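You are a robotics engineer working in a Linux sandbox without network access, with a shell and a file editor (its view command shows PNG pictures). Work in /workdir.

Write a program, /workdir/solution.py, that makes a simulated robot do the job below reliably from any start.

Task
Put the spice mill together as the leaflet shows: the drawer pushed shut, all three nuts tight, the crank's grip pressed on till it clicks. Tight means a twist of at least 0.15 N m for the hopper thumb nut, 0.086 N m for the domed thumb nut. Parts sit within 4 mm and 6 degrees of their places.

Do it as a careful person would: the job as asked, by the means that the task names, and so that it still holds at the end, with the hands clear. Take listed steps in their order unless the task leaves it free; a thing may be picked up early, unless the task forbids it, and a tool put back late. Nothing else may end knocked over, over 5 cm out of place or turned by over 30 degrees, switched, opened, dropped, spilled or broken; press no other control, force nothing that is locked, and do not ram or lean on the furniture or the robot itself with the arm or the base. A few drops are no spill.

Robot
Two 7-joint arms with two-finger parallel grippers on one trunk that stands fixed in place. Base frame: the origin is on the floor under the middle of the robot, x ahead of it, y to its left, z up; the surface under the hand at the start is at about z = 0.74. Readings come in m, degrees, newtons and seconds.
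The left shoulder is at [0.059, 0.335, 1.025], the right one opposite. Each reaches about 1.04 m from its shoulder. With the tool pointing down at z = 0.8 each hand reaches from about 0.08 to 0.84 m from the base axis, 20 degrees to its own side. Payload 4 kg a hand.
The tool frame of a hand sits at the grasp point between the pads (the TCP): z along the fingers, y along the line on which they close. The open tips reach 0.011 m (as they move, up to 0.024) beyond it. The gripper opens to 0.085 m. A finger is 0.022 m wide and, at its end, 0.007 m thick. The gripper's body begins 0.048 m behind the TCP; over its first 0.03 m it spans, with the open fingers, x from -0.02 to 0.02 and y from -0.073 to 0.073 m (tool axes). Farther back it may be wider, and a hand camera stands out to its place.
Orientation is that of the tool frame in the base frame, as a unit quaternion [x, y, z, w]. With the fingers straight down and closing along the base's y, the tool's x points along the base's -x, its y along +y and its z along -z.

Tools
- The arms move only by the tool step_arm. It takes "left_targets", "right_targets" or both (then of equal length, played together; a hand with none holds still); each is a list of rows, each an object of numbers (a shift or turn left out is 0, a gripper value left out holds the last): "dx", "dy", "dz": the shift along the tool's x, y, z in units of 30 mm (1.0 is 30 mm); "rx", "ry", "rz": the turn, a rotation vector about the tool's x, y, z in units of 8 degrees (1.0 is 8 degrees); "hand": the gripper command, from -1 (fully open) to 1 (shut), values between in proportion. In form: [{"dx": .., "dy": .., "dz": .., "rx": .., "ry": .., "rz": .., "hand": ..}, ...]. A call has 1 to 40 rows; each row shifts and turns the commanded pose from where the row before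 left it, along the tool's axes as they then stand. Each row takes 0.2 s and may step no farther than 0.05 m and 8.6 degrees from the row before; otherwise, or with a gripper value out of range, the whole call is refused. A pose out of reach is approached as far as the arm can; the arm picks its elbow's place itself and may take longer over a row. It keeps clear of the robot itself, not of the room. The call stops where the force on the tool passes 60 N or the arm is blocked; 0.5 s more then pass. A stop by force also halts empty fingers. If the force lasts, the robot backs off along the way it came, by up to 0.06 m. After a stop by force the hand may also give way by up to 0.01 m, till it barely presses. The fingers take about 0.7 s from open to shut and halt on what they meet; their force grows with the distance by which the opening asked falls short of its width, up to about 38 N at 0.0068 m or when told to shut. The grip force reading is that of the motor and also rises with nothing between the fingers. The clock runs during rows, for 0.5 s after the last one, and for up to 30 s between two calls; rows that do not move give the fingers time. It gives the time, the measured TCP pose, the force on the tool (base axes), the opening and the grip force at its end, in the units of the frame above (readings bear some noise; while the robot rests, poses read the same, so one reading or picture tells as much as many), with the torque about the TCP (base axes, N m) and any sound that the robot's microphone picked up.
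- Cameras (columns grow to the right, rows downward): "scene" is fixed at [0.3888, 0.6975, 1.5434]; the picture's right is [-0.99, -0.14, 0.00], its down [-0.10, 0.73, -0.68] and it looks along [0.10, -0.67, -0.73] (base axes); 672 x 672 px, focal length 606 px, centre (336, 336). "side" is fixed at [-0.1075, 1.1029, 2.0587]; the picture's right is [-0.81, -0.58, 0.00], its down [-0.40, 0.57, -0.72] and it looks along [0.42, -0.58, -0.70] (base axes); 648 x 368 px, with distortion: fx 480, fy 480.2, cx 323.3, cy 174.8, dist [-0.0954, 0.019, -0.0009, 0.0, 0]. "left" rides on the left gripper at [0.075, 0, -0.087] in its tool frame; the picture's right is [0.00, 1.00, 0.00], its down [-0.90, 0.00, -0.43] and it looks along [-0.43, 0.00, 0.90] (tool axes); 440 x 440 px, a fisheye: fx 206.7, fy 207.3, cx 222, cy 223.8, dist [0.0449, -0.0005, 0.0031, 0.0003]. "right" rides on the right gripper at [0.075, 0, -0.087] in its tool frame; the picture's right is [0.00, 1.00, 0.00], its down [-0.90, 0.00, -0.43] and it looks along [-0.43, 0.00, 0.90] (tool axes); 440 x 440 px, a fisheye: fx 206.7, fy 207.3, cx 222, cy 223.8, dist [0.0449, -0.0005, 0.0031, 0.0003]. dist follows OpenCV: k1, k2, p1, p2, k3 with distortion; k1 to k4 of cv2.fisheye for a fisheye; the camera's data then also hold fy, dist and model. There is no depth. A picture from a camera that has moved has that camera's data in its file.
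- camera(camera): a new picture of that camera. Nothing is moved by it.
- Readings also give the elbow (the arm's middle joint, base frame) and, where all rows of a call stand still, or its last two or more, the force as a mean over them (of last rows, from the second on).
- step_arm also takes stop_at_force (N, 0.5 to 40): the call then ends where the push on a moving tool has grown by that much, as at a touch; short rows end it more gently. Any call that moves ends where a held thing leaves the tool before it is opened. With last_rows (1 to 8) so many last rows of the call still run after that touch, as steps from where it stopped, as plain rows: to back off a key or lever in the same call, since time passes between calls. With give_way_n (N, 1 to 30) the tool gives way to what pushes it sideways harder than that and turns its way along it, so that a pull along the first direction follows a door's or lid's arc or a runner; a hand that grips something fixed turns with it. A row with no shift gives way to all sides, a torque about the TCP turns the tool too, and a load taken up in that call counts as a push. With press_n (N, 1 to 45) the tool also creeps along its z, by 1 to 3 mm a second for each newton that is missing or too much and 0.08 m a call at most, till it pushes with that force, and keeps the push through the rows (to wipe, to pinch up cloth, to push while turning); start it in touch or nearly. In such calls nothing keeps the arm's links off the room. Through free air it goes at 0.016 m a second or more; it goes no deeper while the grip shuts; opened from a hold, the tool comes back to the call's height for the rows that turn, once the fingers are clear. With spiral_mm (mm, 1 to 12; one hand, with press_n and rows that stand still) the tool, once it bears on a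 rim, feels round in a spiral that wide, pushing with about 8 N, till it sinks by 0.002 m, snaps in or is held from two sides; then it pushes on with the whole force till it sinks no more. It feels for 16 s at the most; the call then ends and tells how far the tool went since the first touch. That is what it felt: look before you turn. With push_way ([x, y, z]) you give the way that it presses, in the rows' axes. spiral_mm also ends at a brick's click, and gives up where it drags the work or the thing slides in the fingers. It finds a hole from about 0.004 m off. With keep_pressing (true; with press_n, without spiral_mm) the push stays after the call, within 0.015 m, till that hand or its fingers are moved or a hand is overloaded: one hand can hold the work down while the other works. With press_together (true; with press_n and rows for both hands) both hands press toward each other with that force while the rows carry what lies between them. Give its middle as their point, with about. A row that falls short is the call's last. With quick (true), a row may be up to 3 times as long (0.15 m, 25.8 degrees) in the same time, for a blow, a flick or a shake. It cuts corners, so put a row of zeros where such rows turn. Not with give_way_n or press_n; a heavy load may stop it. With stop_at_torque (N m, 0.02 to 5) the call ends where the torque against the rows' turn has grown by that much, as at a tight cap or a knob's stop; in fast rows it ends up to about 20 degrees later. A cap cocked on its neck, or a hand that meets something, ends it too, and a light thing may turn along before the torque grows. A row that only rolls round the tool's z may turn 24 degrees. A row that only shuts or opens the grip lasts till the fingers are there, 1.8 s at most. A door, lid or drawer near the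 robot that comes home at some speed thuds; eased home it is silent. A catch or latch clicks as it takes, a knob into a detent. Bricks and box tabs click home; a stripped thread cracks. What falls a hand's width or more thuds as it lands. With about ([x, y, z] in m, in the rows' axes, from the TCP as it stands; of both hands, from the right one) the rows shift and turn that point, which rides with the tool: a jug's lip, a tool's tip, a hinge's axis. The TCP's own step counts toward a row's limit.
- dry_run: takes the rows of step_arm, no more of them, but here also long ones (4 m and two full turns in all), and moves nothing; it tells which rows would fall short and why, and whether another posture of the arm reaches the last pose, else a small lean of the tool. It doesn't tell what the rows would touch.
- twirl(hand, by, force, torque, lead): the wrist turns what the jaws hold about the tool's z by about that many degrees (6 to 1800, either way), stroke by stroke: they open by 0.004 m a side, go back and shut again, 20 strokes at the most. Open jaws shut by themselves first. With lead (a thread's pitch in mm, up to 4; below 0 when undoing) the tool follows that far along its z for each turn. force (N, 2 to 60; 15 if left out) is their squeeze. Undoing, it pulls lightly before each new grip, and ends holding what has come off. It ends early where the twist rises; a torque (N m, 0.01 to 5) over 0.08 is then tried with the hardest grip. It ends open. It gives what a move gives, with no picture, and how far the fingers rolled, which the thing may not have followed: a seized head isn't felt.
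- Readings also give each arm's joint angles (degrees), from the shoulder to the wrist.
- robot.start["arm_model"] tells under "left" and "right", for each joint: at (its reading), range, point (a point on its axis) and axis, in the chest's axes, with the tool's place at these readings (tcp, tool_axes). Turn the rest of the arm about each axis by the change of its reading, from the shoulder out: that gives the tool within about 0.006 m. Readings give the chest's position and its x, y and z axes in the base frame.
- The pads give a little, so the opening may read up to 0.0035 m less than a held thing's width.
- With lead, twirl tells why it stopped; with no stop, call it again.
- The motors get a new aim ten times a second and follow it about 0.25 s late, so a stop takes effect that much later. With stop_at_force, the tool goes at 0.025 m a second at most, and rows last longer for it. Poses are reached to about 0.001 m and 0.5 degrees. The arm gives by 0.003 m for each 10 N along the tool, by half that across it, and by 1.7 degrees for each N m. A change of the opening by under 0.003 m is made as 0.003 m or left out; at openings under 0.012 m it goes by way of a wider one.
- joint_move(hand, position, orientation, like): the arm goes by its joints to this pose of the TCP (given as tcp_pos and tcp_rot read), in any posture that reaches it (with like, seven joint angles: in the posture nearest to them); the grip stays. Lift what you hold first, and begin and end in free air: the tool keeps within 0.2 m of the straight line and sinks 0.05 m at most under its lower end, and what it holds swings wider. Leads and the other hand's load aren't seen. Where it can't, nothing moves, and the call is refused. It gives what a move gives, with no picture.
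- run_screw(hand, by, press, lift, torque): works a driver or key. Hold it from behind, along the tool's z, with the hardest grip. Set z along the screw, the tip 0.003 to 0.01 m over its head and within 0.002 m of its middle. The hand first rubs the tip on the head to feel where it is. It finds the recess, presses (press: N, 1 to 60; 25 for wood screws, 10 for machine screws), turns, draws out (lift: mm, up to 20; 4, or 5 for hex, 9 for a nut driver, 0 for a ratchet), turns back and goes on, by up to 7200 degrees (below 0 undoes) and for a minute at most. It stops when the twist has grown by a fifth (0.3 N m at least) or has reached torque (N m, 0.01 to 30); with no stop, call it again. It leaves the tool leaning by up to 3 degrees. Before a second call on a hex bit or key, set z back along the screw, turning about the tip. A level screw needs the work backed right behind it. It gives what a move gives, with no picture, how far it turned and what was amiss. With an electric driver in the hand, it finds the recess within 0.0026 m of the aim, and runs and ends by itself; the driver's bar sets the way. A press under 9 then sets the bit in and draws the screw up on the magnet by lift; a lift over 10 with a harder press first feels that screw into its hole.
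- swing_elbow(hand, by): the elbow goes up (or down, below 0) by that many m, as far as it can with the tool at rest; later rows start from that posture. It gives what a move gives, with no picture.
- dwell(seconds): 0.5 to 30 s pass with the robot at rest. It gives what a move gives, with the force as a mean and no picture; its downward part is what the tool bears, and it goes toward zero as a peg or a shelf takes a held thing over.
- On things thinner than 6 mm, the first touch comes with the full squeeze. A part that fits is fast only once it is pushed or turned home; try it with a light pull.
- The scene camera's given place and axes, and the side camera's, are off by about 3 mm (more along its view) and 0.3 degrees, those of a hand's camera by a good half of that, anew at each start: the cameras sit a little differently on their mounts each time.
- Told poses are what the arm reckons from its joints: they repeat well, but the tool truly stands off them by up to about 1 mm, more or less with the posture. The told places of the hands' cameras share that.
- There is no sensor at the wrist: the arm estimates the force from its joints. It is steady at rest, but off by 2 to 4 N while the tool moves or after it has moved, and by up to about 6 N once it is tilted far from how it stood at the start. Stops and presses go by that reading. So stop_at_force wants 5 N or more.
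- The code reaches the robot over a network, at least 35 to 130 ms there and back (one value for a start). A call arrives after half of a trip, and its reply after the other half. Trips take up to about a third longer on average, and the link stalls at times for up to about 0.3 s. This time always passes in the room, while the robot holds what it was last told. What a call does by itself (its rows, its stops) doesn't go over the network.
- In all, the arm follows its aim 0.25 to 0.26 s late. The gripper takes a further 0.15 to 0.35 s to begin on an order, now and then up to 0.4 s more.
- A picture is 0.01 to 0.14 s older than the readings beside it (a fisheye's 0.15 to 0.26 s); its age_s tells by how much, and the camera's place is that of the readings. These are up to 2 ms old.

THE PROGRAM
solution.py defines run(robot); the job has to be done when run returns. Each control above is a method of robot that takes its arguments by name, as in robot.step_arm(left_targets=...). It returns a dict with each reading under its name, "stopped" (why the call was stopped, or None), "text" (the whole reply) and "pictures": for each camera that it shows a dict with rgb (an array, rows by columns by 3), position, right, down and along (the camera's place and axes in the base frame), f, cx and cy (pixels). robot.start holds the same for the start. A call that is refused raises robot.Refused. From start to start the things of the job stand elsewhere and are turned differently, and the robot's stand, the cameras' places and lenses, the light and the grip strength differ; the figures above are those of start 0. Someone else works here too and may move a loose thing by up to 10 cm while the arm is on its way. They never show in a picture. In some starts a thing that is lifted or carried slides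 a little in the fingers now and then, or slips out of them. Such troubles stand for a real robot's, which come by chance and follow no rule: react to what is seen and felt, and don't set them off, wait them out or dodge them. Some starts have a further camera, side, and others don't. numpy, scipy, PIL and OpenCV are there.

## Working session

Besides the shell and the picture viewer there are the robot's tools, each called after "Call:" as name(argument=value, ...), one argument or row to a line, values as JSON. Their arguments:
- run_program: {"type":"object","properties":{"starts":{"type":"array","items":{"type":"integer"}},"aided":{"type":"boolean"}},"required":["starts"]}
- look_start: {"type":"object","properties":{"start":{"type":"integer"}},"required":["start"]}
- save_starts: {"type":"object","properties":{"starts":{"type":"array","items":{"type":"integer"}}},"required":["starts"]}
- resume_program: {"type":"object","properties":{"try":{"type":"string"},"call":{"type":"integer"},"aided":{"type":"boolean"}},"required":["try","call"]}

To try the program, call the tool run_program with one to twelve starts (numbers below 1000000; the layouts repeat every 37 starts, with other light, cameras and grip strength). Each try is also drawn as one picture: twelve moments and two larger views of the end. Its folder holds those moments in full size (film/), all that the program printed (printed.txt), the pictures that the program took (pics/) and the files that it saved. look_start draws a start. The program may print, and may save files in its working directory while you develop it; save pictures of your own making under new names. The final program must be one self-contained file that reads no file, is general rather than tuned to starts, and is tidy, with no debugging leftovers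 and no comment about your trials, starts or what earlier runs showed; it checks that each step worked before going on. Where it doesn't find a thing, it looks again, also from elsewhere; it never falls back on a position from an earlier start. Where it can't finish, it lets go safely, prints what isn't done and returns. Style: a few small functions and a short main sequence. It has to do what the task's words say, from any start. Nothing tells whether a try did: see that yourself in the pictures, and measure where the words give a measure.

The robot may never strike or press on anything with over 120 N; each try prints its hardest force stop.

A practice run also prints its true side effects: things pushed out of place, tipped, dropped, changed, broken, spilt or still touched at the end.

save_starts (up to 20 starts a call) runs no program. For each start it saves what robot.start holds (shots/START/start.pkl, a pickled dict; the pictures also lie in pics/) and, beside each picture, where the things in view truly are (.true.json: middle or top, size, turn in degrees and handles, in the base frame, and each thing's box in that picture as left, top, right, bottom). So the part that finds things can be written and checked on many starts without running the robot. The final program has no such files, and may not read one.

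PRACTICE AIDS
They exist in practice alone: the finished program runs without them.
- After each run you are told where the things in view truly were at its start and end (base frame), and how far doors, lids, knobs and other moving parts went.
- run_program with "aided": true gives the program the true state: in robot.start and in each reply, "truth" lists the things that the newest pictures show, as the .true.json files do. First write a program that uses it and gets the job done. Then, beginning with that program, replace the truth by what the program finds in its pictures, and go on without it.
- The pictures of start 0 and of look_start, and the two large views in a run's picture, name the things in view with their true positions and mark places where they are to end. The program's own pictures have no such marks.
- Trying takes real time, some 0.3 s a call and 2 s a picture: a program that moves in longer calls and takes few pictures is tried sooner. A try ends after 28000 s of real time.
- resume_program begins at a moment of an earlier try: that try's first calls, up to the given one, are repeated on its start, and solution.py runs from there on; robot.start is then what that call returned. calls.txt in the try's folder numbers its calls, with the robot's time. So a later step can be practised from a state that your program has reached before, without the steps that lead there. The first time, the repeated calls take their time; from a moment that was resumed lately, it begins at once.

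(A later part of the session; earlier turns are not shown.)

View /tmp/a.png

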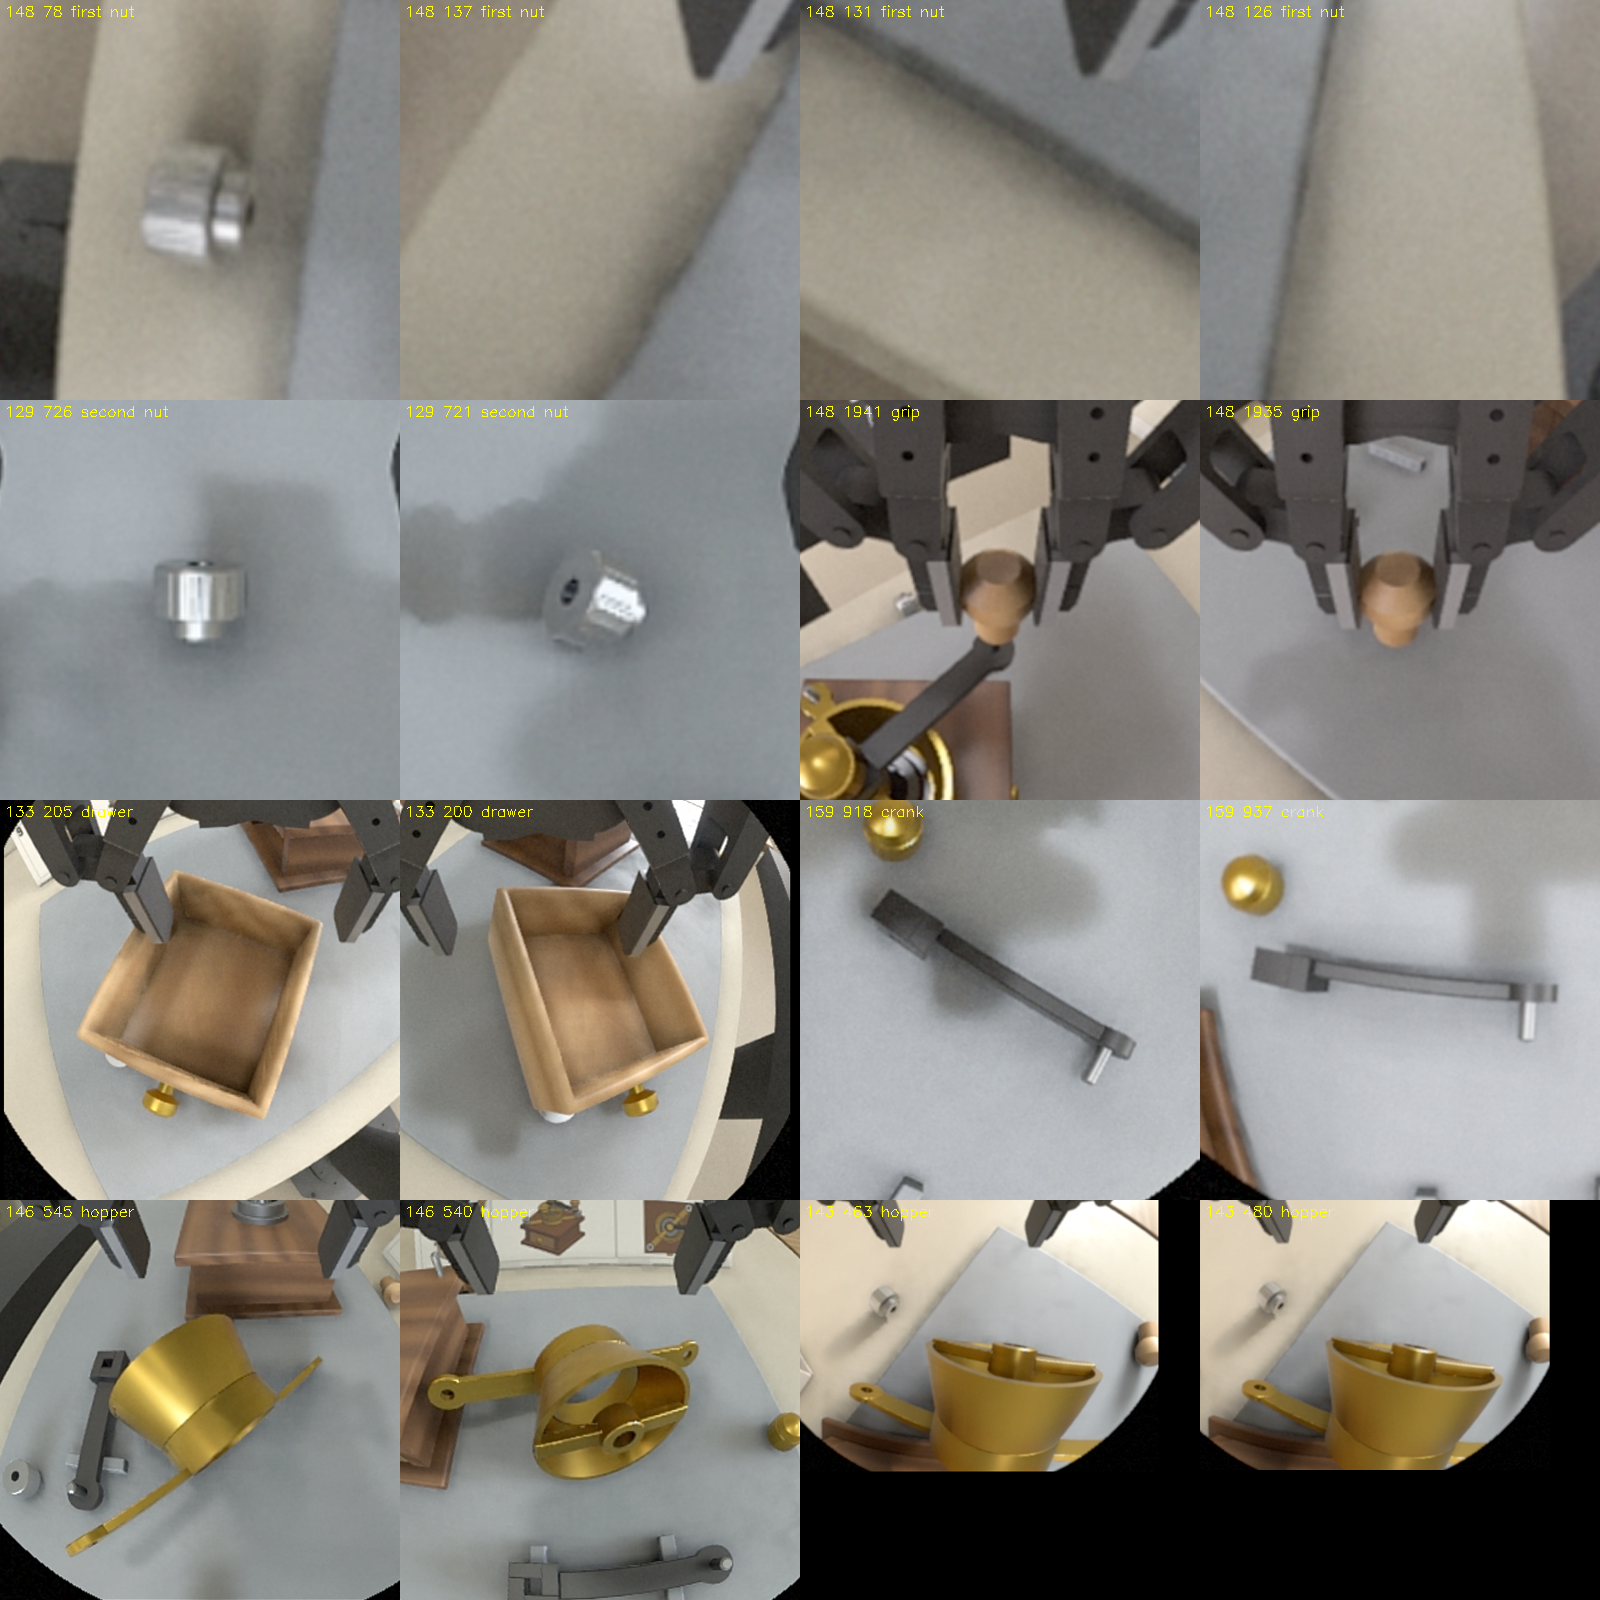

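```bash
cd /workdir && /tmp/L 048_start146 170 200 "drawer|TROUB" 170 | head; echo; /tmp/L 048_start133 151 700 "(search|closer|confirm|plan_move|pick) (drawer|first|second)|TROUB" 200| head -32; echo; /tmp/L 048_start129 1065 1200 "crank|TROUB" 150 | head -12
```

```text
[178 343s] confirm drawer 0.31 moved [0. 0. 0.] 0.0 err [-45.3 -32.7   0.1] tilt 0 dyaw 0.9 FAILED
[178 343s] TROUBLE the drawer is not where it was ['insert_drawer', 'fetch', 'pick', 'come_down', 'sight']

[151 301s] TROUBLE the drawer slipped (test) ['insert_drawer', 'go', 'follow']
[195 353s] confirm first nut 0.04 moved [0. 0. 0.] 0.0 err [-1.3 -2.1  0.7] tilt 0 yaw -142.0 FAILED
[195 353s] confirm second nut 0.04 moved [0. 0. 0.] 0.0 err [-0.5 -1.1 -1.3] tilt 16 yaw -6.0 FAILED
[195 353s] search drawer None 0.32  [array([418.9, 152. , 752. ]), array([ 233.6, -498.2,  740. ]), array([ 677.4, -504.1,  740. ])]
[195 353s] search first nut [ 416.9 -221.2  752. ] yaw -0.0 tilt 0.0 0.40 err [ -27.9 -364.    -1.3] tilt 16 yaw -6.0 [array([ 416.9, -221.2,  752. ]), array([273.4,  46.5, 750.9]), array([ 275.5, -13
[195 353s] search second nut [ 416.8 -221.2  752. ] yaw -0.0 tilt 0.0 0.40 err [ -28.1 -364.    -1.3] tilt 16 yaw -6.0 [array([ 416.8, -221.2,  752. ]), array([273.4,  46.5, 750.9]), array([ 275.5, -1
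[244 482s] closer drawer None 0.25 
[277 543s] closer first nut None 0.18 
[328 617s] closer second nut None 0.36 
[328 617s] TROUBLE the drawer was not found ['insert_drawer', 'fetch']
[372 672s] search drawer None 0.32  [array([411.1, 149.4, 752. ]), array([ 648.2, -500.8,  740. ])]
[372 672s] search first nut None 0.36  [array([ 416.1, -220.6,  752. ]), array([279.9,  -4.3, 740. ]), array([ 744.3, -115.4,  751.1])]
[372 672s] search second nut None 0.36  [array([ 416.1, -220.6,  752. ]), array([279.9,  -4.3, 740. ]), array([ 744.3, -115.4,  751.1])]
[405 776s] closer drawer None 0.41 
[487 926s] closer first nut None 0.32 
[537 1003s] closer second nut None 0.30 
[537 1003s] TROUBLE the drawer was not found ['insert_drawer', 'fetch']
[581 1062s] search drawer None 0.33  [array([409. , 147.2, 752. ]), array([ 672.5, -505.4,  740. ])]
[581 1062s] search first nut None 0.34  [array([231.6,  73.5, 751. ]), array([ 416.4, -220.3,  752. ]), array([277.6,  62.6, 750.8])]
[581 1062s] search second nut None 0.34  [array([231.6,  73.5, 751. ]), array([ 416.4, -220.3,  752. ]), array([277.6,  62.6, 750.8])]
[615 1153s] closer drawer [415.9 150.3 763. ] yaw -148.7 tilt 10.5 to -159 0.48 err [ 0.4 -1.  -1.7] tilt 15 dyaw 0.3

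[1065 1693s] DROP crank 2 of 15 sole 845 mill 66 [ 354.  -105.9  845. ]
[1065 1693s] TROUBLE the crank slipped (test) ['fit_crank', 'mount', 'lower', 'go', 'follow']
[1105 1736s] search crank [ 396.  -147.5  752. ] yaw 141.9 tilt 0.0 0.51 err [-7.3 60.3  3.8] tilt 175 dyaw -90.1 [array([ 396. , -147.5,  752. ]), ar
[1151 1836s] closer crank [ 395.3 -149.3  753.7] yaw -128.3 tilt 8.8 to 52 0.60 err [ 0.5  1.  11.9] tilt 175 dyaw -0.3
[1165 1872s] plan_move crank right from [ 395.3 -149.3  753.7] yaw -128.3 tilt 8.8 to 52 to [504.3 -29.8 752. ] yaw -40.0 tilt 0.0 leans 3 12 w 13 4s
[1165 1872s] pick crank right [ 395.3 -149.3  753.7] yaw -128.3 tilt 8.8 to 52
[1170 1883s] confirm crank 0.65 moved [ 0.7 -0.2 -0.2] 1.0 err [ 0.8  0.9 11.4] tilt 175 dyaw -0.6 
[1172 1885s] confirm crank 0.62 moved [-0.4 -0.3  0.1] 0.4 err [ 0.5  0.7 11.6] tilt 175 dyaw -0.5 
[1176 1889s] in hand crank [0. 0. 0.] [-0. -0.  0.] support 0.62 195 w 13.9 err [ 0.7  0.5 11.6] tilt 175 dyaw -0.5
[1178 1891s] in hand crank [-0.  -0.   0.3] [ 0. -0. -0.] support 0.64 196 w 13.9 err [ 0.2  0.4 10.5] tilt 175 dyaw -0.5
[1183 1906s] in hand crank [-0.  -0.   0.2] [-0. -0.  0.] support 0.63 196 w 13.9 err [ 0.4  0.8 12.6] tilt 177 dyaw -0.0
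[1188 1912s] confirm crank 0.57 moved [-1.1  0.   0. ] 0.6 err [-1.7  0.9  3.8] tilt 175 dyaw -0.6 
```

```bash
cd /workdir && wc -l src/*.py && cat src/f_search.py
```

```text
  215 src/a_geometry.py
  174 src/b_parts.py
  149 src/c_vision.py
  237 src/d_arm.py
   89 src/e_bench.py
  168 src/f_search.py
  188 src/g_plan.py
  310 src/h_skills.py
  329 src/i_steps.py
 1859 total


# ---------------------------------------------------------------- finding things in pictures

PLAIN = 0.6  # a match with this much credit leaves no doubt
DRAWER_BODY = Shape(Box((-46, 46), (-52, 52), (0, 43)), spacing=10, cell=2)


def enough(thing):
    """The credit that a match needs; steel stands out less than wood and brass."""
    return 0.38 if thing.tint is GREY else 0.46


def find_sheet(thing, guesses, views, span, step):
    """Finds the board or the leaflet within span of one of the guesses."""
    offsets, scored = grid(*[np.arange(-span, span + 1, step)] * 2), []
    for pose in guesses:
        scores = scan(thing.shape, pose, views, offsets)
        scored.append((scores.max(), shift(*offsets[scores.argmax()]) @ pose))
    scored.sort(key=first, reverse=True)
    poses = [fit(thing.shape, pose, views, [8, 8, 0.01, 0.01, 0.01, 2]) for _, pose in scored[:10]]
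    score, pose = max(((support(thing.shape, pose, views)[0], pose) for pose in poses), key=first)
    if score < 0.2:
        raise Trouble(f"the {thing.name} was not found")
    thing.pose = pose


def find_board(bench, views):
    middles = grid(np.arange(420, 750, 90), np.arange(-100, 300, 90)) + TABLE_TOP * Z
    find_sheet(bench.board, [shift(*p) @ turn(Z, yaw) for p in middles for yaw in range(-12, 13, 2)], views, 42, 7)


def find_leaflet(bench, views):
    guesses = [bench.board.pose @ shift(*p) @ turn(Z, yaw) @ turn(Y, 36)
               for p in grid((215, 275), range(-210, 160, 60)) for yaw in range(-14, 15, 2)]
    find_sheet(bench.leaflet, guesses, views, 30, 5)


def colour_cast(bench, views):
    """The tint in which the views show the grey board."""
    points = apply(bench.board.pose, grid(range(-150, 151, 20), range(-280, 281, 20)) + 12 * Z)
    return np.median(np.concatenate([view.tints(points) for view in views]), 0)


def likeness(thing, tint):
    return np.exp(-np.sum(((tint - thing.tint) / (0.17, 0.25 + thing.tint[1] / 5)) ** 4, -1))


def likely_spots(bench, thing, views):
    """Where the views agree on the thing's colour or, for a grey thing, on a knot of edges; the best first."""
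    xs, ys = np.arange(-260, 300, 4), np.arange(-500, 470, 4)
    points = apply(bench.board.pose, grid(xs, ys))
    points[:, 2] = np.minimum(bench.ground(points), BOARD_TOP) + thing.core[2]
    hiders = [(other.shape, other.pose) for other in bench.standing(thing) if other.radius > 30]
    total, count = 0, 0
    for view in views:
        index = view.index(view.project(points))
        sign = likeness(thing, view.tint) * (5 * view.knots if thing.radius < 30 else 1)
        weight = view.sees(points, hiders) * unit(view.eye - points)[:, 2] ** 2
        total, count = total + weight * np.log(sign[index] + 0.05), count + weight
    signs = np.exp((total - 0.6) / (count + 0.2)) * (apply(inv(bench.leaflet.pose), points - thing.core)[:, 0] < 5)
    signs *= np.abs(points[:, 1]) < 500
    for other in bench.standing(thing):
        signs *= np.linalg.norm(points - apply(other.pose, other.core), axis=1) > 1.2 * other.radius
    signs *= bench.obstacles(thing, bench.board, bench.leaflet).query(points, distance_upper_bound=20)[0] > 8
    signs = cv2.GaussianBlur(signs.reshape(len(xs), -1), (0, 0), thing.radius ** 1.3 / 20)
    peaks = np.flatnonzero((signs == ndimage.maximum_filter(signs, thing.radius // 2)) & (signs > 0.06))
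    return points[peaks[np.argsort(-signs.flat[peaks])]][:7 if thing.tint is GREY else 4]


def ways_to_lie(bench, thing, spot, propped):
    """The poses that the thing may have with its core at spot, also tipped over the board's edge or propped on a part."""
    local = apply(inv(bench.board.pose), spot)[:2]
    axis = np.argmax(np.abs(local) - (165, 300))
    hinge = np.cross(Z, bench.board.pose[:3, axis]) * np.sign(local[axis])
    at_edge = abs(abs(local[axis]) - (165, 300)[axis]) < thing.radius + 12
    tips = [turn(hinge, share * min(30, 800 / thing.radius)) for share in (0, 0.5, 1)[:3 if at_edge else 1]]
    tips += [turn(side[:3, 0], angle) for angle in (9, 18, 27) for side in all_round(np.eye(4), 360 / (4 + angle // 3)) if propped]
    step = np.clip(350 / np.abs(thing.shape.high).max(), 6, 20)
    for tip, tilt in itertools.product(tips, thing.tilts):
        for yaw in np.arange(0, 360 if tilt % 180 else thing.period or 1, step):
            yield shift(*spot) @ tip @ turn(Z, yaw) @ turn(Y, tilt) @ shift(*-thing.core)


def nearest_views(bench, thing, spot, views, count=4):
    points = spot + grid(*[(-thing.radius, 0, thing.radius)] * 2)
    hiders = bench.hiders(thing, shift(*spot))
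    worth = [view.sees(points, hiders).mean() / np.linalg.norm(view.eye - spot) for view in views]
    return [views[k] for k in np.argsort(worth)[::-1][:count] if worth[k] > 0.3 * max(worth)]


def credit(bench, thing, pose, views):
    """How well edges and colour bear out that the thing has this pose. Glare can wash out the colour of the case."""
    hiders, body = bench.hiders(thing, pose), apply(pose, 0.85 * thing.shape.skin[::7] + 0.15 * thing.shape.middle)
    tints = np.concatenate([view.tints(body, hiders) for view in views])
    colour = likeness(thing, np.median(tints, 0)) if len(tints) else 0
    return support(thing.shape, pose, views, hiders)[0] * max(colour, 0.9 * (thing is bench.case))


def match(bench, thing, spot, views, tries=5, propped=False):
    """The pose of the thing near spot that the views bear out best, with its credit."""
    views, scored = nearest_views(bench, thing, spot, views), []
    if not views:
        return 0, None
    narrow = grid(*[np.linspace(-1, 1, 13 if thing.radius > 30 else 9) * (5 + thing.radius / 3)] * 2)
    for pose in ways_to_lie(bench, thing, spot, propped):
        offsets = narrow if thing.period or tilt_of(pose) > 1 else grid(*[np.arange(-24, 25, 2)] * 2)
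        points = apply(pose, thing.shape.edges[::len(thing.shape.edges) // 80 + 1, 0])
        offsets[:, 2] = np.max(bench.ground(points + offsets[:, None], -1.5) - points[:, 2], 1)
        scores = scan(thing.shape, pose, views[:3], offsets)
        scored.append((scores.max(), shift(*offsets[scores.argmax()]) @ pose))
    scored.sort(key=first, reverse=True)
    starts = [bench.resting(thing, pose) for _, pose in scored[:tries]]
    score, pose = best_fit(bench, thing, starts + [starts[0] @ turn(X, 1.5)], views, (3, 3, 2, 2, 1.5, 1.5))
    in_sight = max(len(view.edges(thing.shape, pose, bench.hiders(thing, pose))) / (len(view.outline(thing.shape, pose)) + 1) for view in views)
    return score * min(1, in_sight / 0.75), pose


def best_fit(bench, thing, starts, views, reaches):
    """The best of the fits from these starts, with its credit. What stands level on its foot or head stays level."""
    fits = []
    for pose in starts:
        level = is_level(pose)
        slack = [4, 4, 0.01, 0.01, 0.01, 4 if thing.period else 0.01] if level else [4, 4, 0.7, 2, 2, 5]
        pose = fit(thing.shape, pose, views, slack, bench.hiders(thing, pose), reaches)
        if not level and tilt_of(pose) < (2 if thing.period else 6):
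            fits.append(best_fit(bench, thing, [bench.resting(thing, upright(pose))], views, reaches))
        else:
            afloat = abs(bench.resting(thing, pose)[2, 3] - pose[2, 3]) > 1.5
            fits.append((credit(bench, thing, pose, views) + (0.04 if level else -0.04 * afloat), pose))
    return max(fits, key=first)


def confirm(bench, thing, views, needed=None):
    """Refines the pose of a thing that should be about where it was; tells whether it is there."""
    offsets = grid(*[np.arange(-24, 25, 2)] * 2)
    shifted = shift(*offsets[scan(thing.shape, thing.pose, views, offsets).argmax()]) @ thing.pose
    starts = [thing.pose, shifted] + [bench.resting(thing, thing.pose)] * (not is_level(thing.pose))
    score, pose = best_fit(bench, thing, starts, views, (5, 4, 3, 2, 2, 1.5))
    if score > (needed or enough(thing)):
        bench.put(thing, pose)
    return thing.pose is pose


def knob_sign(bench, drawer, pose, views):
    """How much brass the views show where the drawer's knob would be."""
    points = apply(pose, list(itertools.product(range(-6, 7, 3), (-63, -66), (23, 27, 30))))
    tints = np.concatenate([view.tints(points, [(DRAWER_BODY, pose), *bench.hiders(drawer, pose)]) for view in views])
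    return (np.clip((tints[:, 1] - 0.45) / 0.4, 0, 1).sum() + 3) / (len(tints) + 10)


def adopt(bench, thing, score, pose, views):
    """Notes a match if it is good enough, after settling which way round the thing stands."""
    if score > enough(thing) and thing is bench.case:
        _, pose = best_fit(bench, thing, [pose, pose @ turn(Z, 90)], nearest_views(bench, thing, pose[:3, 3], views), (3, 2, 1.5))
    if score > enough(thing) and thing.name == "drawer":
        pose = max(pose, pose @ turn(Z, 180), key=lambda pose: knob_sign(bench, thing, pose, views))
    bench.put(thing, pose if score > enough(thing) else None)


def search(bench, thing, spots, views):
    """Looks for a thing at the spots; gives the poses that call for a closer look, if it is not plainly at any."""
    found = sorted([match(bench, thing, spot, views) for spot in spots], key=first, reverse=True)
    score, pose = found[0] if found else (0, None)
    adopt(bench, thing, score, pose, views)
    if thing is bench.case or (score > PLAIN and (thing.radius > 12 or tilt_of(pose) < 1 and bench.ground(pose[:3, 3], -25) > TABLE_TOP)):
        return []
    return [pose for other, pose in found[:3] if other > max(0.25 if thing.radius < 30 else 0, score - 0.12)]
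```

```bash
cd /workdir && cat src/b_parts.py src/g_plan.py
```

```text
# ---------------------------------------------------------------- the things on the table

TABLE_TOP, BOARD_TOP = 740.0, 752.0
FLOOR, DECK, STUD, STUD_TOP, CRANK_SEAT, CRANK_PIN, CRANK_ARM = 8.0, 66.0, 55.15, 84.0, 62.0, 85.0, 13.2
NUT_SEAT, DOME_SEAT, THREAD = DECK + 4, DECK + 74, 5.5
GREY, WALNUT, BEECH, BRASS = (0.01, 0.02), (0.29, 0.22), (0.27, 0.39), (0.25, 0.8)  # log of red / green and green / blue


def square(half, low, high):
    return Box((-half, half), (-half, half), (low, high))


def rod(radius, low, high, pose=np.eye(4)):
    return Lathe([0, low, radius, low, radius, high, 0, high], pose)


def pair(x, y, z):
    """A box and its mirror image across x = 0."""
    return Box(x, y, z), Box((-x[1], -x[0]), y, z)


def all_round(pose, step=15):
    return [pose @ turn(Z, angle) for angle in np.arange(0, 360, step)]


@dataclasses.dataclass(eq=False)
class Hold:
    pose: np.ndarray  # of the hand, in the frame of the thing
    width: float  # between the fingers
    length: float  # of the line along which the pads touch the thing


@dataclasses.dataclass(eq=False)
class Thing:
    """Something on the table. Its own z axis points up when it stands on its foot, which is at z = 0."""

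    name: str
    shape: Shape
    tint: tuple = GREY
    radius: float = 0  # of its body
    period: int = 0  # it looks the same when turned by this angle; 0 for a round thing
    tilts: tuple = (0,)  # at which it can lie
    width: float = 0  # between the fingers
    tips: float = 0  # the height of the fingertips when it is held from above
    band: tuple = ()  # the heights between which the fingers can hold it from the side
    seats: list = ()  # the poses in the case to which it may be brought
    entry: float = 0  # how far over its seat it meets what guides it there
    handles: tuple = (np.eye(4),)  # where it is held across the y axis; the first suits its mounting
    pose: np.ndarray = None  # None while it is not known where it is
    seat: np.ndarray = None  # its pose in the case, once it is mounted
    turned: float = 0  # how far it has been screwed on

    @property
    def core(self):
        return np.array([0, 0, self.shape.middle[2] if self.tint is not GREY else 8])

    @property
    def elbowroom(self):
        """How far from the case its core has to be for the hand to get at it."""
        return 62 if tilt_of(self.pose) > 20 or self.name == "crank" else self.radius + 24 + 20 * (self.name == "drawer")

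    def alike(self, pose):
        """The poses that look the same as this one."""
        return all_round(pose, self.period or 15)

    def holds(self):
        """The holds from above, of which the first two suit its mounting, then those from the side and elsewhere."""
        def hand(height, lean, spin, bite, width):
            return shift(z=height) @ turn(Y, -lean) @ turn(Z, spin) @ DOWN @ shift(z=bite - tip_reach(width))

        holds = [Hold(handle @ hand(self.tips + abs(lean) / 9, lean, spin, 0, self.width), self.width, 12 - abs(lean) / 1.5)
                 for lean in (0, 12, -12) for handle in self.handles for spin in (0, 180)]
        leans = range(-45, 46, 15) if self.period else range(0, 181, 10)
        for height, lean, spin, bite in itertools.product(np.linspace(*self.band, 5)[1:4], leans, (0, 180), (2, 6)) if self.band else ():
            pose = hand(height, lean, spin, bite, self.width)
            x, _, z = apply(inv(pose), np.outer(np.arange(*self.band) + 0.5, Z)).T
            depth = tip_reach(self.width) - z
            length = np.sum((depth > 0.5) & (np.abs(x) < np.minimum(10, 5 + depth)))
            holds += [Hold(handle @ pose, self.width, min(length, 12)) for handle in self.handles
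                      if length >= 5 and hand_gap(handle @ pose, self.width + 3, self.shape.skin) > 0]
        tall = self.shape.edges[:, 0, 2].max()
        if not self.period and tall < 50:
            holds += [Hold(hand(tall / 2, 90, spin, 5, tall), tall, 7) for spin in (90, 270)]
        if self.name == "crank":
            holds += [Hold(shift(x) @ hand(1 + abs(lean) / 9, lean, spin, 0, CRANK_ARM), CRANK_ARM, 6 - x / 30)
                      for x in (40, 60) for lean in (0, 12, -12) for spin in (0, 180)]
        return holds


def make_things():
    case = Shape(square(69.8, 0, 9.6), square(69.8, 56.3, 65.5), *pair((47.5, 60), (-58.5, 58.5), (9.6, 56.3)),
                 Box((-47.5, 47.5), (46, 58.5), (9.6, 56.3)), tube(22, 26, 65.5, 71.5),
                 Box((-22, 22), (-4.3, 4.3), (64, 66.2)),
                 rod(3, 65.5, STUD_TOP, shift(STUD, STUD)), rod(3, 65.5, STUD_TOP, shift(-STUD, -STUD)),
                 spacing=3, cell=1)
    drawer = Shape(*pair((41, 46), (-52, 52), (0, 43.4)), Box((-41, 41), (-52, -47), (0, 43.4)),
                   Box((-41, 41), (47, 52), (0, 43.4)), Box((-41, 41), (-47, 47), (0, 5)),
                   Lathe([0, 0, 3, 0, 3, 8, 9, 10, 9, 16, 6, 18, 0, 18], shift(0, -52, 23.5) @ turn(X, 90)),
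                   spacing=3, cell=1)
    spindle = Shape(Lathe([0, 0, 13.7, 0, 13.7, 2.6, 5, 18.6, 5, CRANK_SEAT, 0, CRANK_SEAT]),
                    square(3.5, CRANK_SEAT, 73), rod(3, 73, 85), spacing=1.5)
    hopper = Shape(Lathe([26.7, 0, 30, 0, 30, 14, 41, 48, 38, 48, 26.7, 12]), tube(5.8, 11, 40, 54),
                   *pair((9, 38), (-4.8, 4.8), (46, 49.7)), *pair((29, 74), (-7.8, 7.8), (0, 3.8)),
                   tube(3.7, 10.3, 0, 3.8, shift(78)), tube(3.7, 10.3, 0, 3.8, shift(-78)), cell=0.7)
    crank = Shape(*pair((4, 11), (-11, 11), (0, 11.8)), Box((-4, 4), (-11, -4), (0, 11.8)),
                  Box((-4, 4), (4, 11), (0, 11.8)), Box((11, 79), (-CRANK_ARM / 2, CRANK_ARM / 2), (0, 6)),
                  rod(10, 0, 6, shift(CRANK_PIN)), rod(2.8, 6, 19.3, shift(CRANK_PIN)), spacing=1.5)
    nut = Shape(Lathe([2.8, 0, 7, 0, 7, 5.3, 11, 5.3, 11, 17, 2.8, 17]), spacing=1.5)
    dome = Shape(Lathe([3, 0, 12, 0, 12, 12, 10.5, 12, 9, 17.3, 3.6, 21, 0, 21, 0, 12, 3, 12]), spacing=1.5)
    grip = Shape(Lathe([3, 0, 8.8, 0, 8.8, 15, 12.8, 19.6, 13.7, 28.8, 11.9, 31.6, 6.4, 36, 0, 36, 0, 14, 3, 14]),
                 spacing=1.5)
    board = Shape(Box((-165, 165), (-300, 300), (0, 12)), Box((-100, -60), (-129, -121), (12, 20)),
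                  Box((-100, -60), (-192, -184), (12, 20)), spacing=5, cell=2)
    board.skin = np.concatenate([board.edges[:, 0], board.skin[board.skin[:, 2] > 13]])
    leaflet = Shape(Box((0, 4), (-210, 210), (0, 326)), spacing=6, cell=2)
    walls = shift(24, -49.5), shift(0, 49.5), shift(43.5) @ turn(Z, 90), shift(-43.5) @ turn(Z, 90)
    studs = [all_round(shift(side * STUD, side * STUD, NUT_SEAT + THREAD)) for side in (1, -1)]
    deck, top = all_round(shift(z=DECK)), all_round(shift(z=DOME_SEAT + THREAD))
    things = [Thing("board", board), Thing("leaflet", leaflet),
              Thing("case", case, WALNUT, 70, 360, (0,), 52, DECK + 0.7, handles=all_round(np.eye(4), 30)[:6]),
              Thing("drawer", drawer, BEECH, 46, 360, (0,), 5, 23, (22, 44), [shift(0, -130, FLOOR)], handles=walls),
              Thing("hopper", hopper, BRASS, 41, 180, (0,), 22, 39, (40, 54), deck[3::12], 46),
              Thing("grip", grip, BEECH, 14, 0, (0, 80, 138, 180), 27, 16, (20, 31), top, 12.5),
              Thing("domed nut", dome, BRASS, 12, 0, (0, 90, 120, 150), 24, 3, (0, 12), top, 6.5),
              Thing("crank", crank, GREY, 11, 360, (0,), 22, 2, (0, 12), top, 23),
              Thing("ring", Shape(tube(15, 21, 0, 15.5)), GREY, 21, 0, (0, 90), 42, 7.5, (0, 16), deck, 6),
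              Thing("spindle", spindle, GREY, 14, 0, (0, 98, 70, 57), 10, 45, (24, 44), deck, 16),
              Thing("first nut", nut, GREY, 11, 0, (0, 90, 180), 22, 9, (5, 17), studs[0], 8.5),
              Thing("second nut", nut, GREY, 11, 0, (0, 90, 180), 22, 9, (5, 17), studs[1], 8.5)]
    return {thing.name: thing for thing in things}


# ---------------------------------------------------------------- the hand

FULL_OPENING = 85.0
DOWN = turn(Y, 180)
CAMERA_MOUNT = shift(75, 0, -87.3) @ turn(Y, -25.46) @ turn(Z, 90)
PAD_EDGES = np.array([[-11, 42.93, -24.3, -11, 42.93, 5.7], [-6, 43, 11.06, 6, 43, 11.06],
                      [11, 44.5, 7.44, 11, 48, 7.44], [11, 49.52, -24.3, 11, 49.52, 5.7],
                      [11, 44.32, -24.3, 11, 44.32, 5.7], [11, 44.5, -26.86, 11, 48.5, -26.86]]).reshape(-1, 2, 3)
OPEN_PADS = Wire(np.concatenate([PAD_EDGES, PAD_EDGES * [1, -1, 1]]), 1.0)
CORNERS = np.array(list(itertools.product((0, 1), repeat=3)))


def tip_reach(opening):
    """How far the fingertips stand beyond the TCP."""
    return np.sqrt(57 ** 2 - (opening / 2 - 6) ** 2) - 32.8


def hand_boxes(opening):
    """The half of the hand at y > 0 as boxes (low and high corner): finger, links, palm, wrist and fittings."""
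    y, z = opening / 2, tip_reach(opening)
    return np.array([[-6, y, z - 4, 6, y + 7, z], [-11, y, z - 10, 11, y + 7.5, z - 3.6],
                     [-11, y, z - 38, 11, y + 13, z - 10],
                     [-15, y + 2, z - 50, 15, y + 26, z - 35], [-20, y, z - 68, 20, min(73, y + 45), z - 50],
                     [-20, 0, -100, 20, 44, -48], [-20, 0, -100, 20, 73, z - 68], [-40, 0, -200, 40, 40, -100],
                     [-47, 0, -370, 47, 47, -200], [-58, 0, -124, -37, 20, -82], [37, 0, -125, 99, 15, -81],
                     [38, 0, -182, 86, 47, -129]]).reshape(-1, 2, 3)


def box_corners(boxes):
    corners = boxes[:, CORNERS, np.arange(3)]
    return np.concatenate([corners, corners * [1, -1, 1]])


def hand_gap(tool, opening, points):
    """How near the hand comes to any of the points, up to 40 mm."""
    boxes, local = hand_boxes(opening), apply(inv(tool), points)
    local[:, 1] = np.abs(local[:, 1])
    near = local[np.all((local > boxes[:, 0].min(0) - 40) & (local < boxes[:, 1].max(0) + 40), 1), None]
    return np.sqrt(np.square(np.maximum(np.maximum(boxes[:, 0] - near, near - boxes[:, 1]), 0)).sum(2).min(initial=1600))


# ---------------------------------------------------------------- planning

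SPARE_OPENING = 14


def effort(arm, thing, pose, hold, without=()):
    """How awkward it is for the arm to take or leave the thing at this pose; inf where it cannot."""
    bench, tool, opening = arm.bench, pose @ hold.pose, hold.width + SPARE_OPENING
    if not (arm.spans(tool) and arm.spans(shift(z=50) @ tool)
            and min(bench.headroom(tool, hold.width), bench.headroom(tool, opening)) > 0.7):
        return np.inf
    points = bench.obstacles(thing, bench.board, *bench.riders(thing), *without).data
    gap = min(hand_gap(shift(z=height) @ tool, opening, points) for height in (0, 25, 50))
    joints = arm.solve(tool) if gap > 2.5 else None
    if joints is None or arm.solve(shift(z=50) @ tool) is None:
        return np.inf
    return (joints[6] / 100) ** 2 + (joints[4] / 80) ** 2 + max(0, 30 - joints[3]) / 15 + 12 / min(gap, 15) + unease(tool, hold)


def unease(tool, hold):
    """Leaning hands and short lines of touch make a hold less sure."""
    return ((180 - tilt_of(tool)) / 30) ** 2 + 10 * tool[2, 1] ** 2 + 30 / hold.length


def easiest(arm, thing, poses, hold, without=()):
    return min(((effort(arm, thing, pose, hold, without), pose) for pose in poses), key=first)


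def grasps(bench, thing, holds):
    """The cost, arm, hold and pose (one that looks the same) of each way to take the thing; the surest come first."""
    options = [(unease(tool, hold), hold, pose) for pose, hold in itertools.product(thing.alike(thing.pose), holds)
               if (tool := pose @ hold.pose)[2, 2] < -0.53 and abs(tool[2, 1]) < 0.45]
    for (_, hold, pose), arm in itertools.product(sorted(options, key=first), bench.arms):
        cost = effort(arm, thing, pose, hold)
        if cost < np.inf:
            yield cost, arm, hold, pose


def plan_mounting(bench, thing, goals):
    """The arm, hold, pose and goal for taking an upright thing straight to one of the goals; or None."""
    plans = [(np.inf,)]
    for arm, hold in itertools.product(bench.arms, thing.holds[:None if thing is bench.case else 1 + thing.period // 360]):
        taking, pose = easiest(arm, thing, thing.alike(thing.pose), hold)
        if taking < np.inf:
            leaving, goal = easiest(arm, thing, goals, hold, [bench.case, *bench.riders(bench.case)])
            plans.append((taking + 2 * leaving, arm, hold, pose, goal))
    return min(plans, key=first)[1:] or None


def in_the_way(site, points, margin=0):
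    """Which points lie where the case stands, and which where the drawer is brought up to it."""
    x, y, _ = np.transpose(apply(inv(site), points))
    return np.maximum(abs(x), abs(y)) < 72 + margin, (abs(x) < 60 + margin) & (y < -60) & (y > -215 - margin)


def free_spots(bench, thing):
    """Places on the board to set a thing down; first those that are roomy, near and in reach of both arms."""
    spots = apply(bench.board.pose, grid(range(-140, 141, 14), range(-275, 276, 14)) + 12 * Z)
    propped = thing.period and not is_level(thing.pose)  # then another part may lie hidden under it
    free = bench.obstacles(bench.board, None if propped else thing).query(spots + 10 * Z)[0] - thing.radius
    edge = cloud(((bench.board.shape, tuple(bench.board.pose.ravel())),)).query(spots)[0] - thing.radius
    stretch = np.max([arm.stretch(spots + (WRIST + 60) * Z) for arm in bench.arms], 0)
    cost = (np.maximum(0, stretch - 660) / 25 + np.maximum(0, 60 - free) / 10 + np.maximum(0, 30 - edge) / 10
            + np.linalg.norm(spots - thing.pose[:3, 3], axis=1) / 300)
    usable = (free > 15) & (edge > 10)
    if bench.site is not None and thing is not bench.case:
        usable &= ~in_the_way(bench.site, spots, thing.elbowroom + 4)[0] & ~in_the_way(bench.site, spots, thing.radius + 10)[1]
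    return spots[usable][np.argsort(cost[usable])]


@functools.cache
def holds_to_leave(thing, tilt):
    """The holds in which the thing can be set down at this tilt, each with its unease there."""
    rest = turn(Y, tilt)
    floor = apply(rest, thing.shape.edges[:, 0])[:, 2].min()
    return {hold: unease(tool, hold) for hold in thing.holds if (tool := rest @ hold.pose)[2, 2] < -0.53
            and apply(tool, box_corners(hand_boxes(hold.width)))[..., 2].min() > floor + 0.7}


def is_progress(bench, thing, pose):
    """Whether the thing can go on from this pose: to its seat if it is upright, else to stand upright."""
    site = bench.case.pose if bench.site is None else bench.site
    if bench.site is not None and np.any(in_the_way(site, apply(pose, thing.shape.skin), 4)):
        return False
    with supposing({thing: pose, bench.case: site}):
        if tilt_of(pose) < 1:
            return plan_mounting(bench, thing, [site @ seat for seat in thing.seats[::1 + len(thing.seats) // 8]]) is not None
        holds = [hold for hold in holds_to_leave(thing, 0) if (pose @ hold.pose)[2, 2] < -0.6]
        return any(effort(arm, thing, pose, hold) < np.inf for hold in holds[::1 + len(holds) // 7] for arm in bench.arms)


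def resting_place(arm, thing, hold, tilt, spots, onward=True):
    """A pose at this tilt, on the first of the spots that suits, in which the arm can leave the thing; or None."""
    bench = arm.bench
    for spot in spots:
        poses = [bench.resting(thing, around @ turn(Y, tilt) @ shift(*-thing.core)) for around in all_round(shift(*spot), 20)]
        options = [(effort(arm, thing, pose, hold), pose) for pose in poses if arm.spans(pose @ hold.pose) and bench.room(thing, pose) > 10]
        for cost, pose in sorted(options, key=first):
            if cost < np.inf and (not onward or is_progress(bench, thing, pose)):
                return pose
    return None


def plan_move(bench, thing):
    """The arm, hold, pose and goal for taking a thing to a free spot, upright or else on its side; or None."""
    spots = free_spots(bench, thing)
    for tilt in thing.tilts[:2]:
        holds, best = holds_to_leave(thing, tilt), {}
        for _, arm, hold, pose in sorted(itertools.islice(grasps(bench, thing, holds), 120), key=lambda way: way[0] + holds[way[2]]):
            best.setdefault((arm, hold), pose)
        for some, count in ((spots[:12:4], 12), (spots[12::len(spots) // 25 + 1], 6)):
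            for (arm, hold), pose in list(best.items())[:count]:
                goal = resting_place(arm, thing, hold, tilt, some)
                if goal is not None:
                    return arm, hold, pose, goal
    return None


def plan_push(bench, out):
    """An arm that can push the drawer home from so far out, and the pose of its shut hand at the end; or None twice."""
    case, points = bench.case.pose, bench.obstacles(bench.things["drawer"]).data
    arms = sorted(bench.arms, key=lambda arm: arm.aim is arm.home)
    for slant, lean, side, arm in itertools.product((0, 18, -18, 32, -32), (20, 8, 35), (1, -1), arms):
        home = (case @ shift(0, -76, 31.5) @ turn(Y, slant) @ shift(z=-2.5) @ turn(X, lean) @ turn(Z, 90 * side) @ DOWN
                @ shift(11 * side, 0, -18))
        way = [shift(*case[:3, :3] @ (0, -y, z)) @ home for y, z in ((0, 0), (out + 12, 0), (out + 12, 50))]
        if all(arm.solve(tool) is not None and hand_gap(tool, 0, points) > 3 for tool in way):
            return arm, home
    return None, None


def plan_steadying(bench, crank):
    """The cost, arm and pose for keeping the crank's end between the fingers while the other hand is on the nut."""
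    points, plans = bench.obstacles(*bench.riders(bench.case)).data, [(np.inf, None, None)]
    for arm, lean in itertools.product(bench.arms, (60, 48, 72)):
        tool = crank @ shift(CRANK_PIN) @ turn(Y, lean) @ turn(Z, 180) @ DOWN @ shift(z=8 - tip_reach(22))
        joints = [arm.solve(tool @ shift(z=-back)) for back in (0, 35)]
        if (all(angles is not None for angles in joints) and hand_gap(tool @ shift(z=-35), 40, points) > 15
                and arm.partner.spans(shift(*crank[:3, 3] + 90 * Z) @ DOWN)):
            plans.append((abs(joints[0][4]) / 100 + abs(joints[0][6]) / 200 - arm.side * crank[1, 0] + abs(lean - 60) / 8, arm, tool))
    return min(plans, key=first)


def plan_crank(bench):
    """The cost and seat of a crank that can be steadied; best toward a corner, where a press will not tip the mill."""
    return min(((plan_steadying(bench, bench.case.pose @ seat)[0] + abs(wrap(heading(seat[:3, 0]) - 45, 90)) / 20, seat)
                for seat in all_round(shift(z=DECK + CRANK_SEAT))), key=first)


def possible_sites(bench):
    """The cost of each pose for the case, the pose, the parts that have to make way, and those that crowd it."""
    case, drawer = bench.case, bench.things["drawer"]
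    skins = {thing: apply(thing.pose, thing.shape.skin[::5]) for thing in bench.standing(case)}
    skins[bench.board] = skins[bench.board][skins[bench.board][:, 2] > BOARD_TOP + 1]
    cores = {part: (apply(part.pose, part.core), part.elbowroom) for part in bench.parts if part in skins}
    marks = np.array([[0, 0, 190], [STUD, STUD, 130], [-STUD, -STUD, 130], [0, -185, 100]]) + WRIST * Z
    spots = grid(range(-90, 91, 15), range(-210, 211, 15)) + 12 * Z
    for site in [case.pose] + [site for spot in spots for site in all_round(bench.board.pose @ shift(*spot))]:
        stretch = np.array([arm.stretch(apply(site, marks)) for arm in bench.arms])
        reached, moved = (stretch > 330) & (stretch < 715), site is not case.pose
        if reached[:, 0].all() and reached.any(0).all() and np.all(np.abs(apply(inv(bench.board.pose), site[:3, 3])[:2]) < (115, 250)):
            near, blockers = [part for part in cores if in_the_way(site, *cores[part])[0]], []
            for thing, skin in skins.items():
                under, before = in_the_way(site, skin, 44 if thing is bench.leaflet else 4)
                if ((under.any() or thing in near) and (moved or thing is bench.leaflet)) or (before.any() and thing is not drawer):
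                    blockers.append(thing)
            cost = sum(1 + thing.radius / 40 for thing in blockers) + (~reached).sum(0) @ [0, 0.2, 0.2, 0.3]
            cost += moved * (1.5 + np.linalg.norm(site[:3, 3] - case.pose[:3, 3]) / 200 + abs(rotvec(site @ inv(case.pose))[2]) / 300)
            if bench.board not in blockers and bench.leaflet not in blockers:
                yield cost + max(0, stretch[:, 0].max() - 660) / 100, site, blockers, near


def plan_site(bench):
    """Where the case is to stand so that the hands reach it and the drawer can go in; and the parts in the way."""
    case, drawer = bench.case, bench.things["drawer"]
    can_take = functools.cache(lambda thing: any(grasps(bench, thing, thing.holds)))
    for _, site, blockers, near in sorted(possible_sites(bench), key=first):
        if all(map(can_take, blockers + near)):
            with supposing(dict.fromkeys(blockers)):
                if site is not case.pose and not plan_mounting(bench, case, [site]):
                    continue
                with supposing({case: site}):
                    if plan_crank(bench)[0] < np.inf and any(effort(arm, drawer, site @ drawer.seats[0], hold, [case]) < np.inf
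                                                             for arm in bench.arms for hold in drawer.holds[:2]):
                        return site, blockers
    raise Trouble("there is no room for the case")
```

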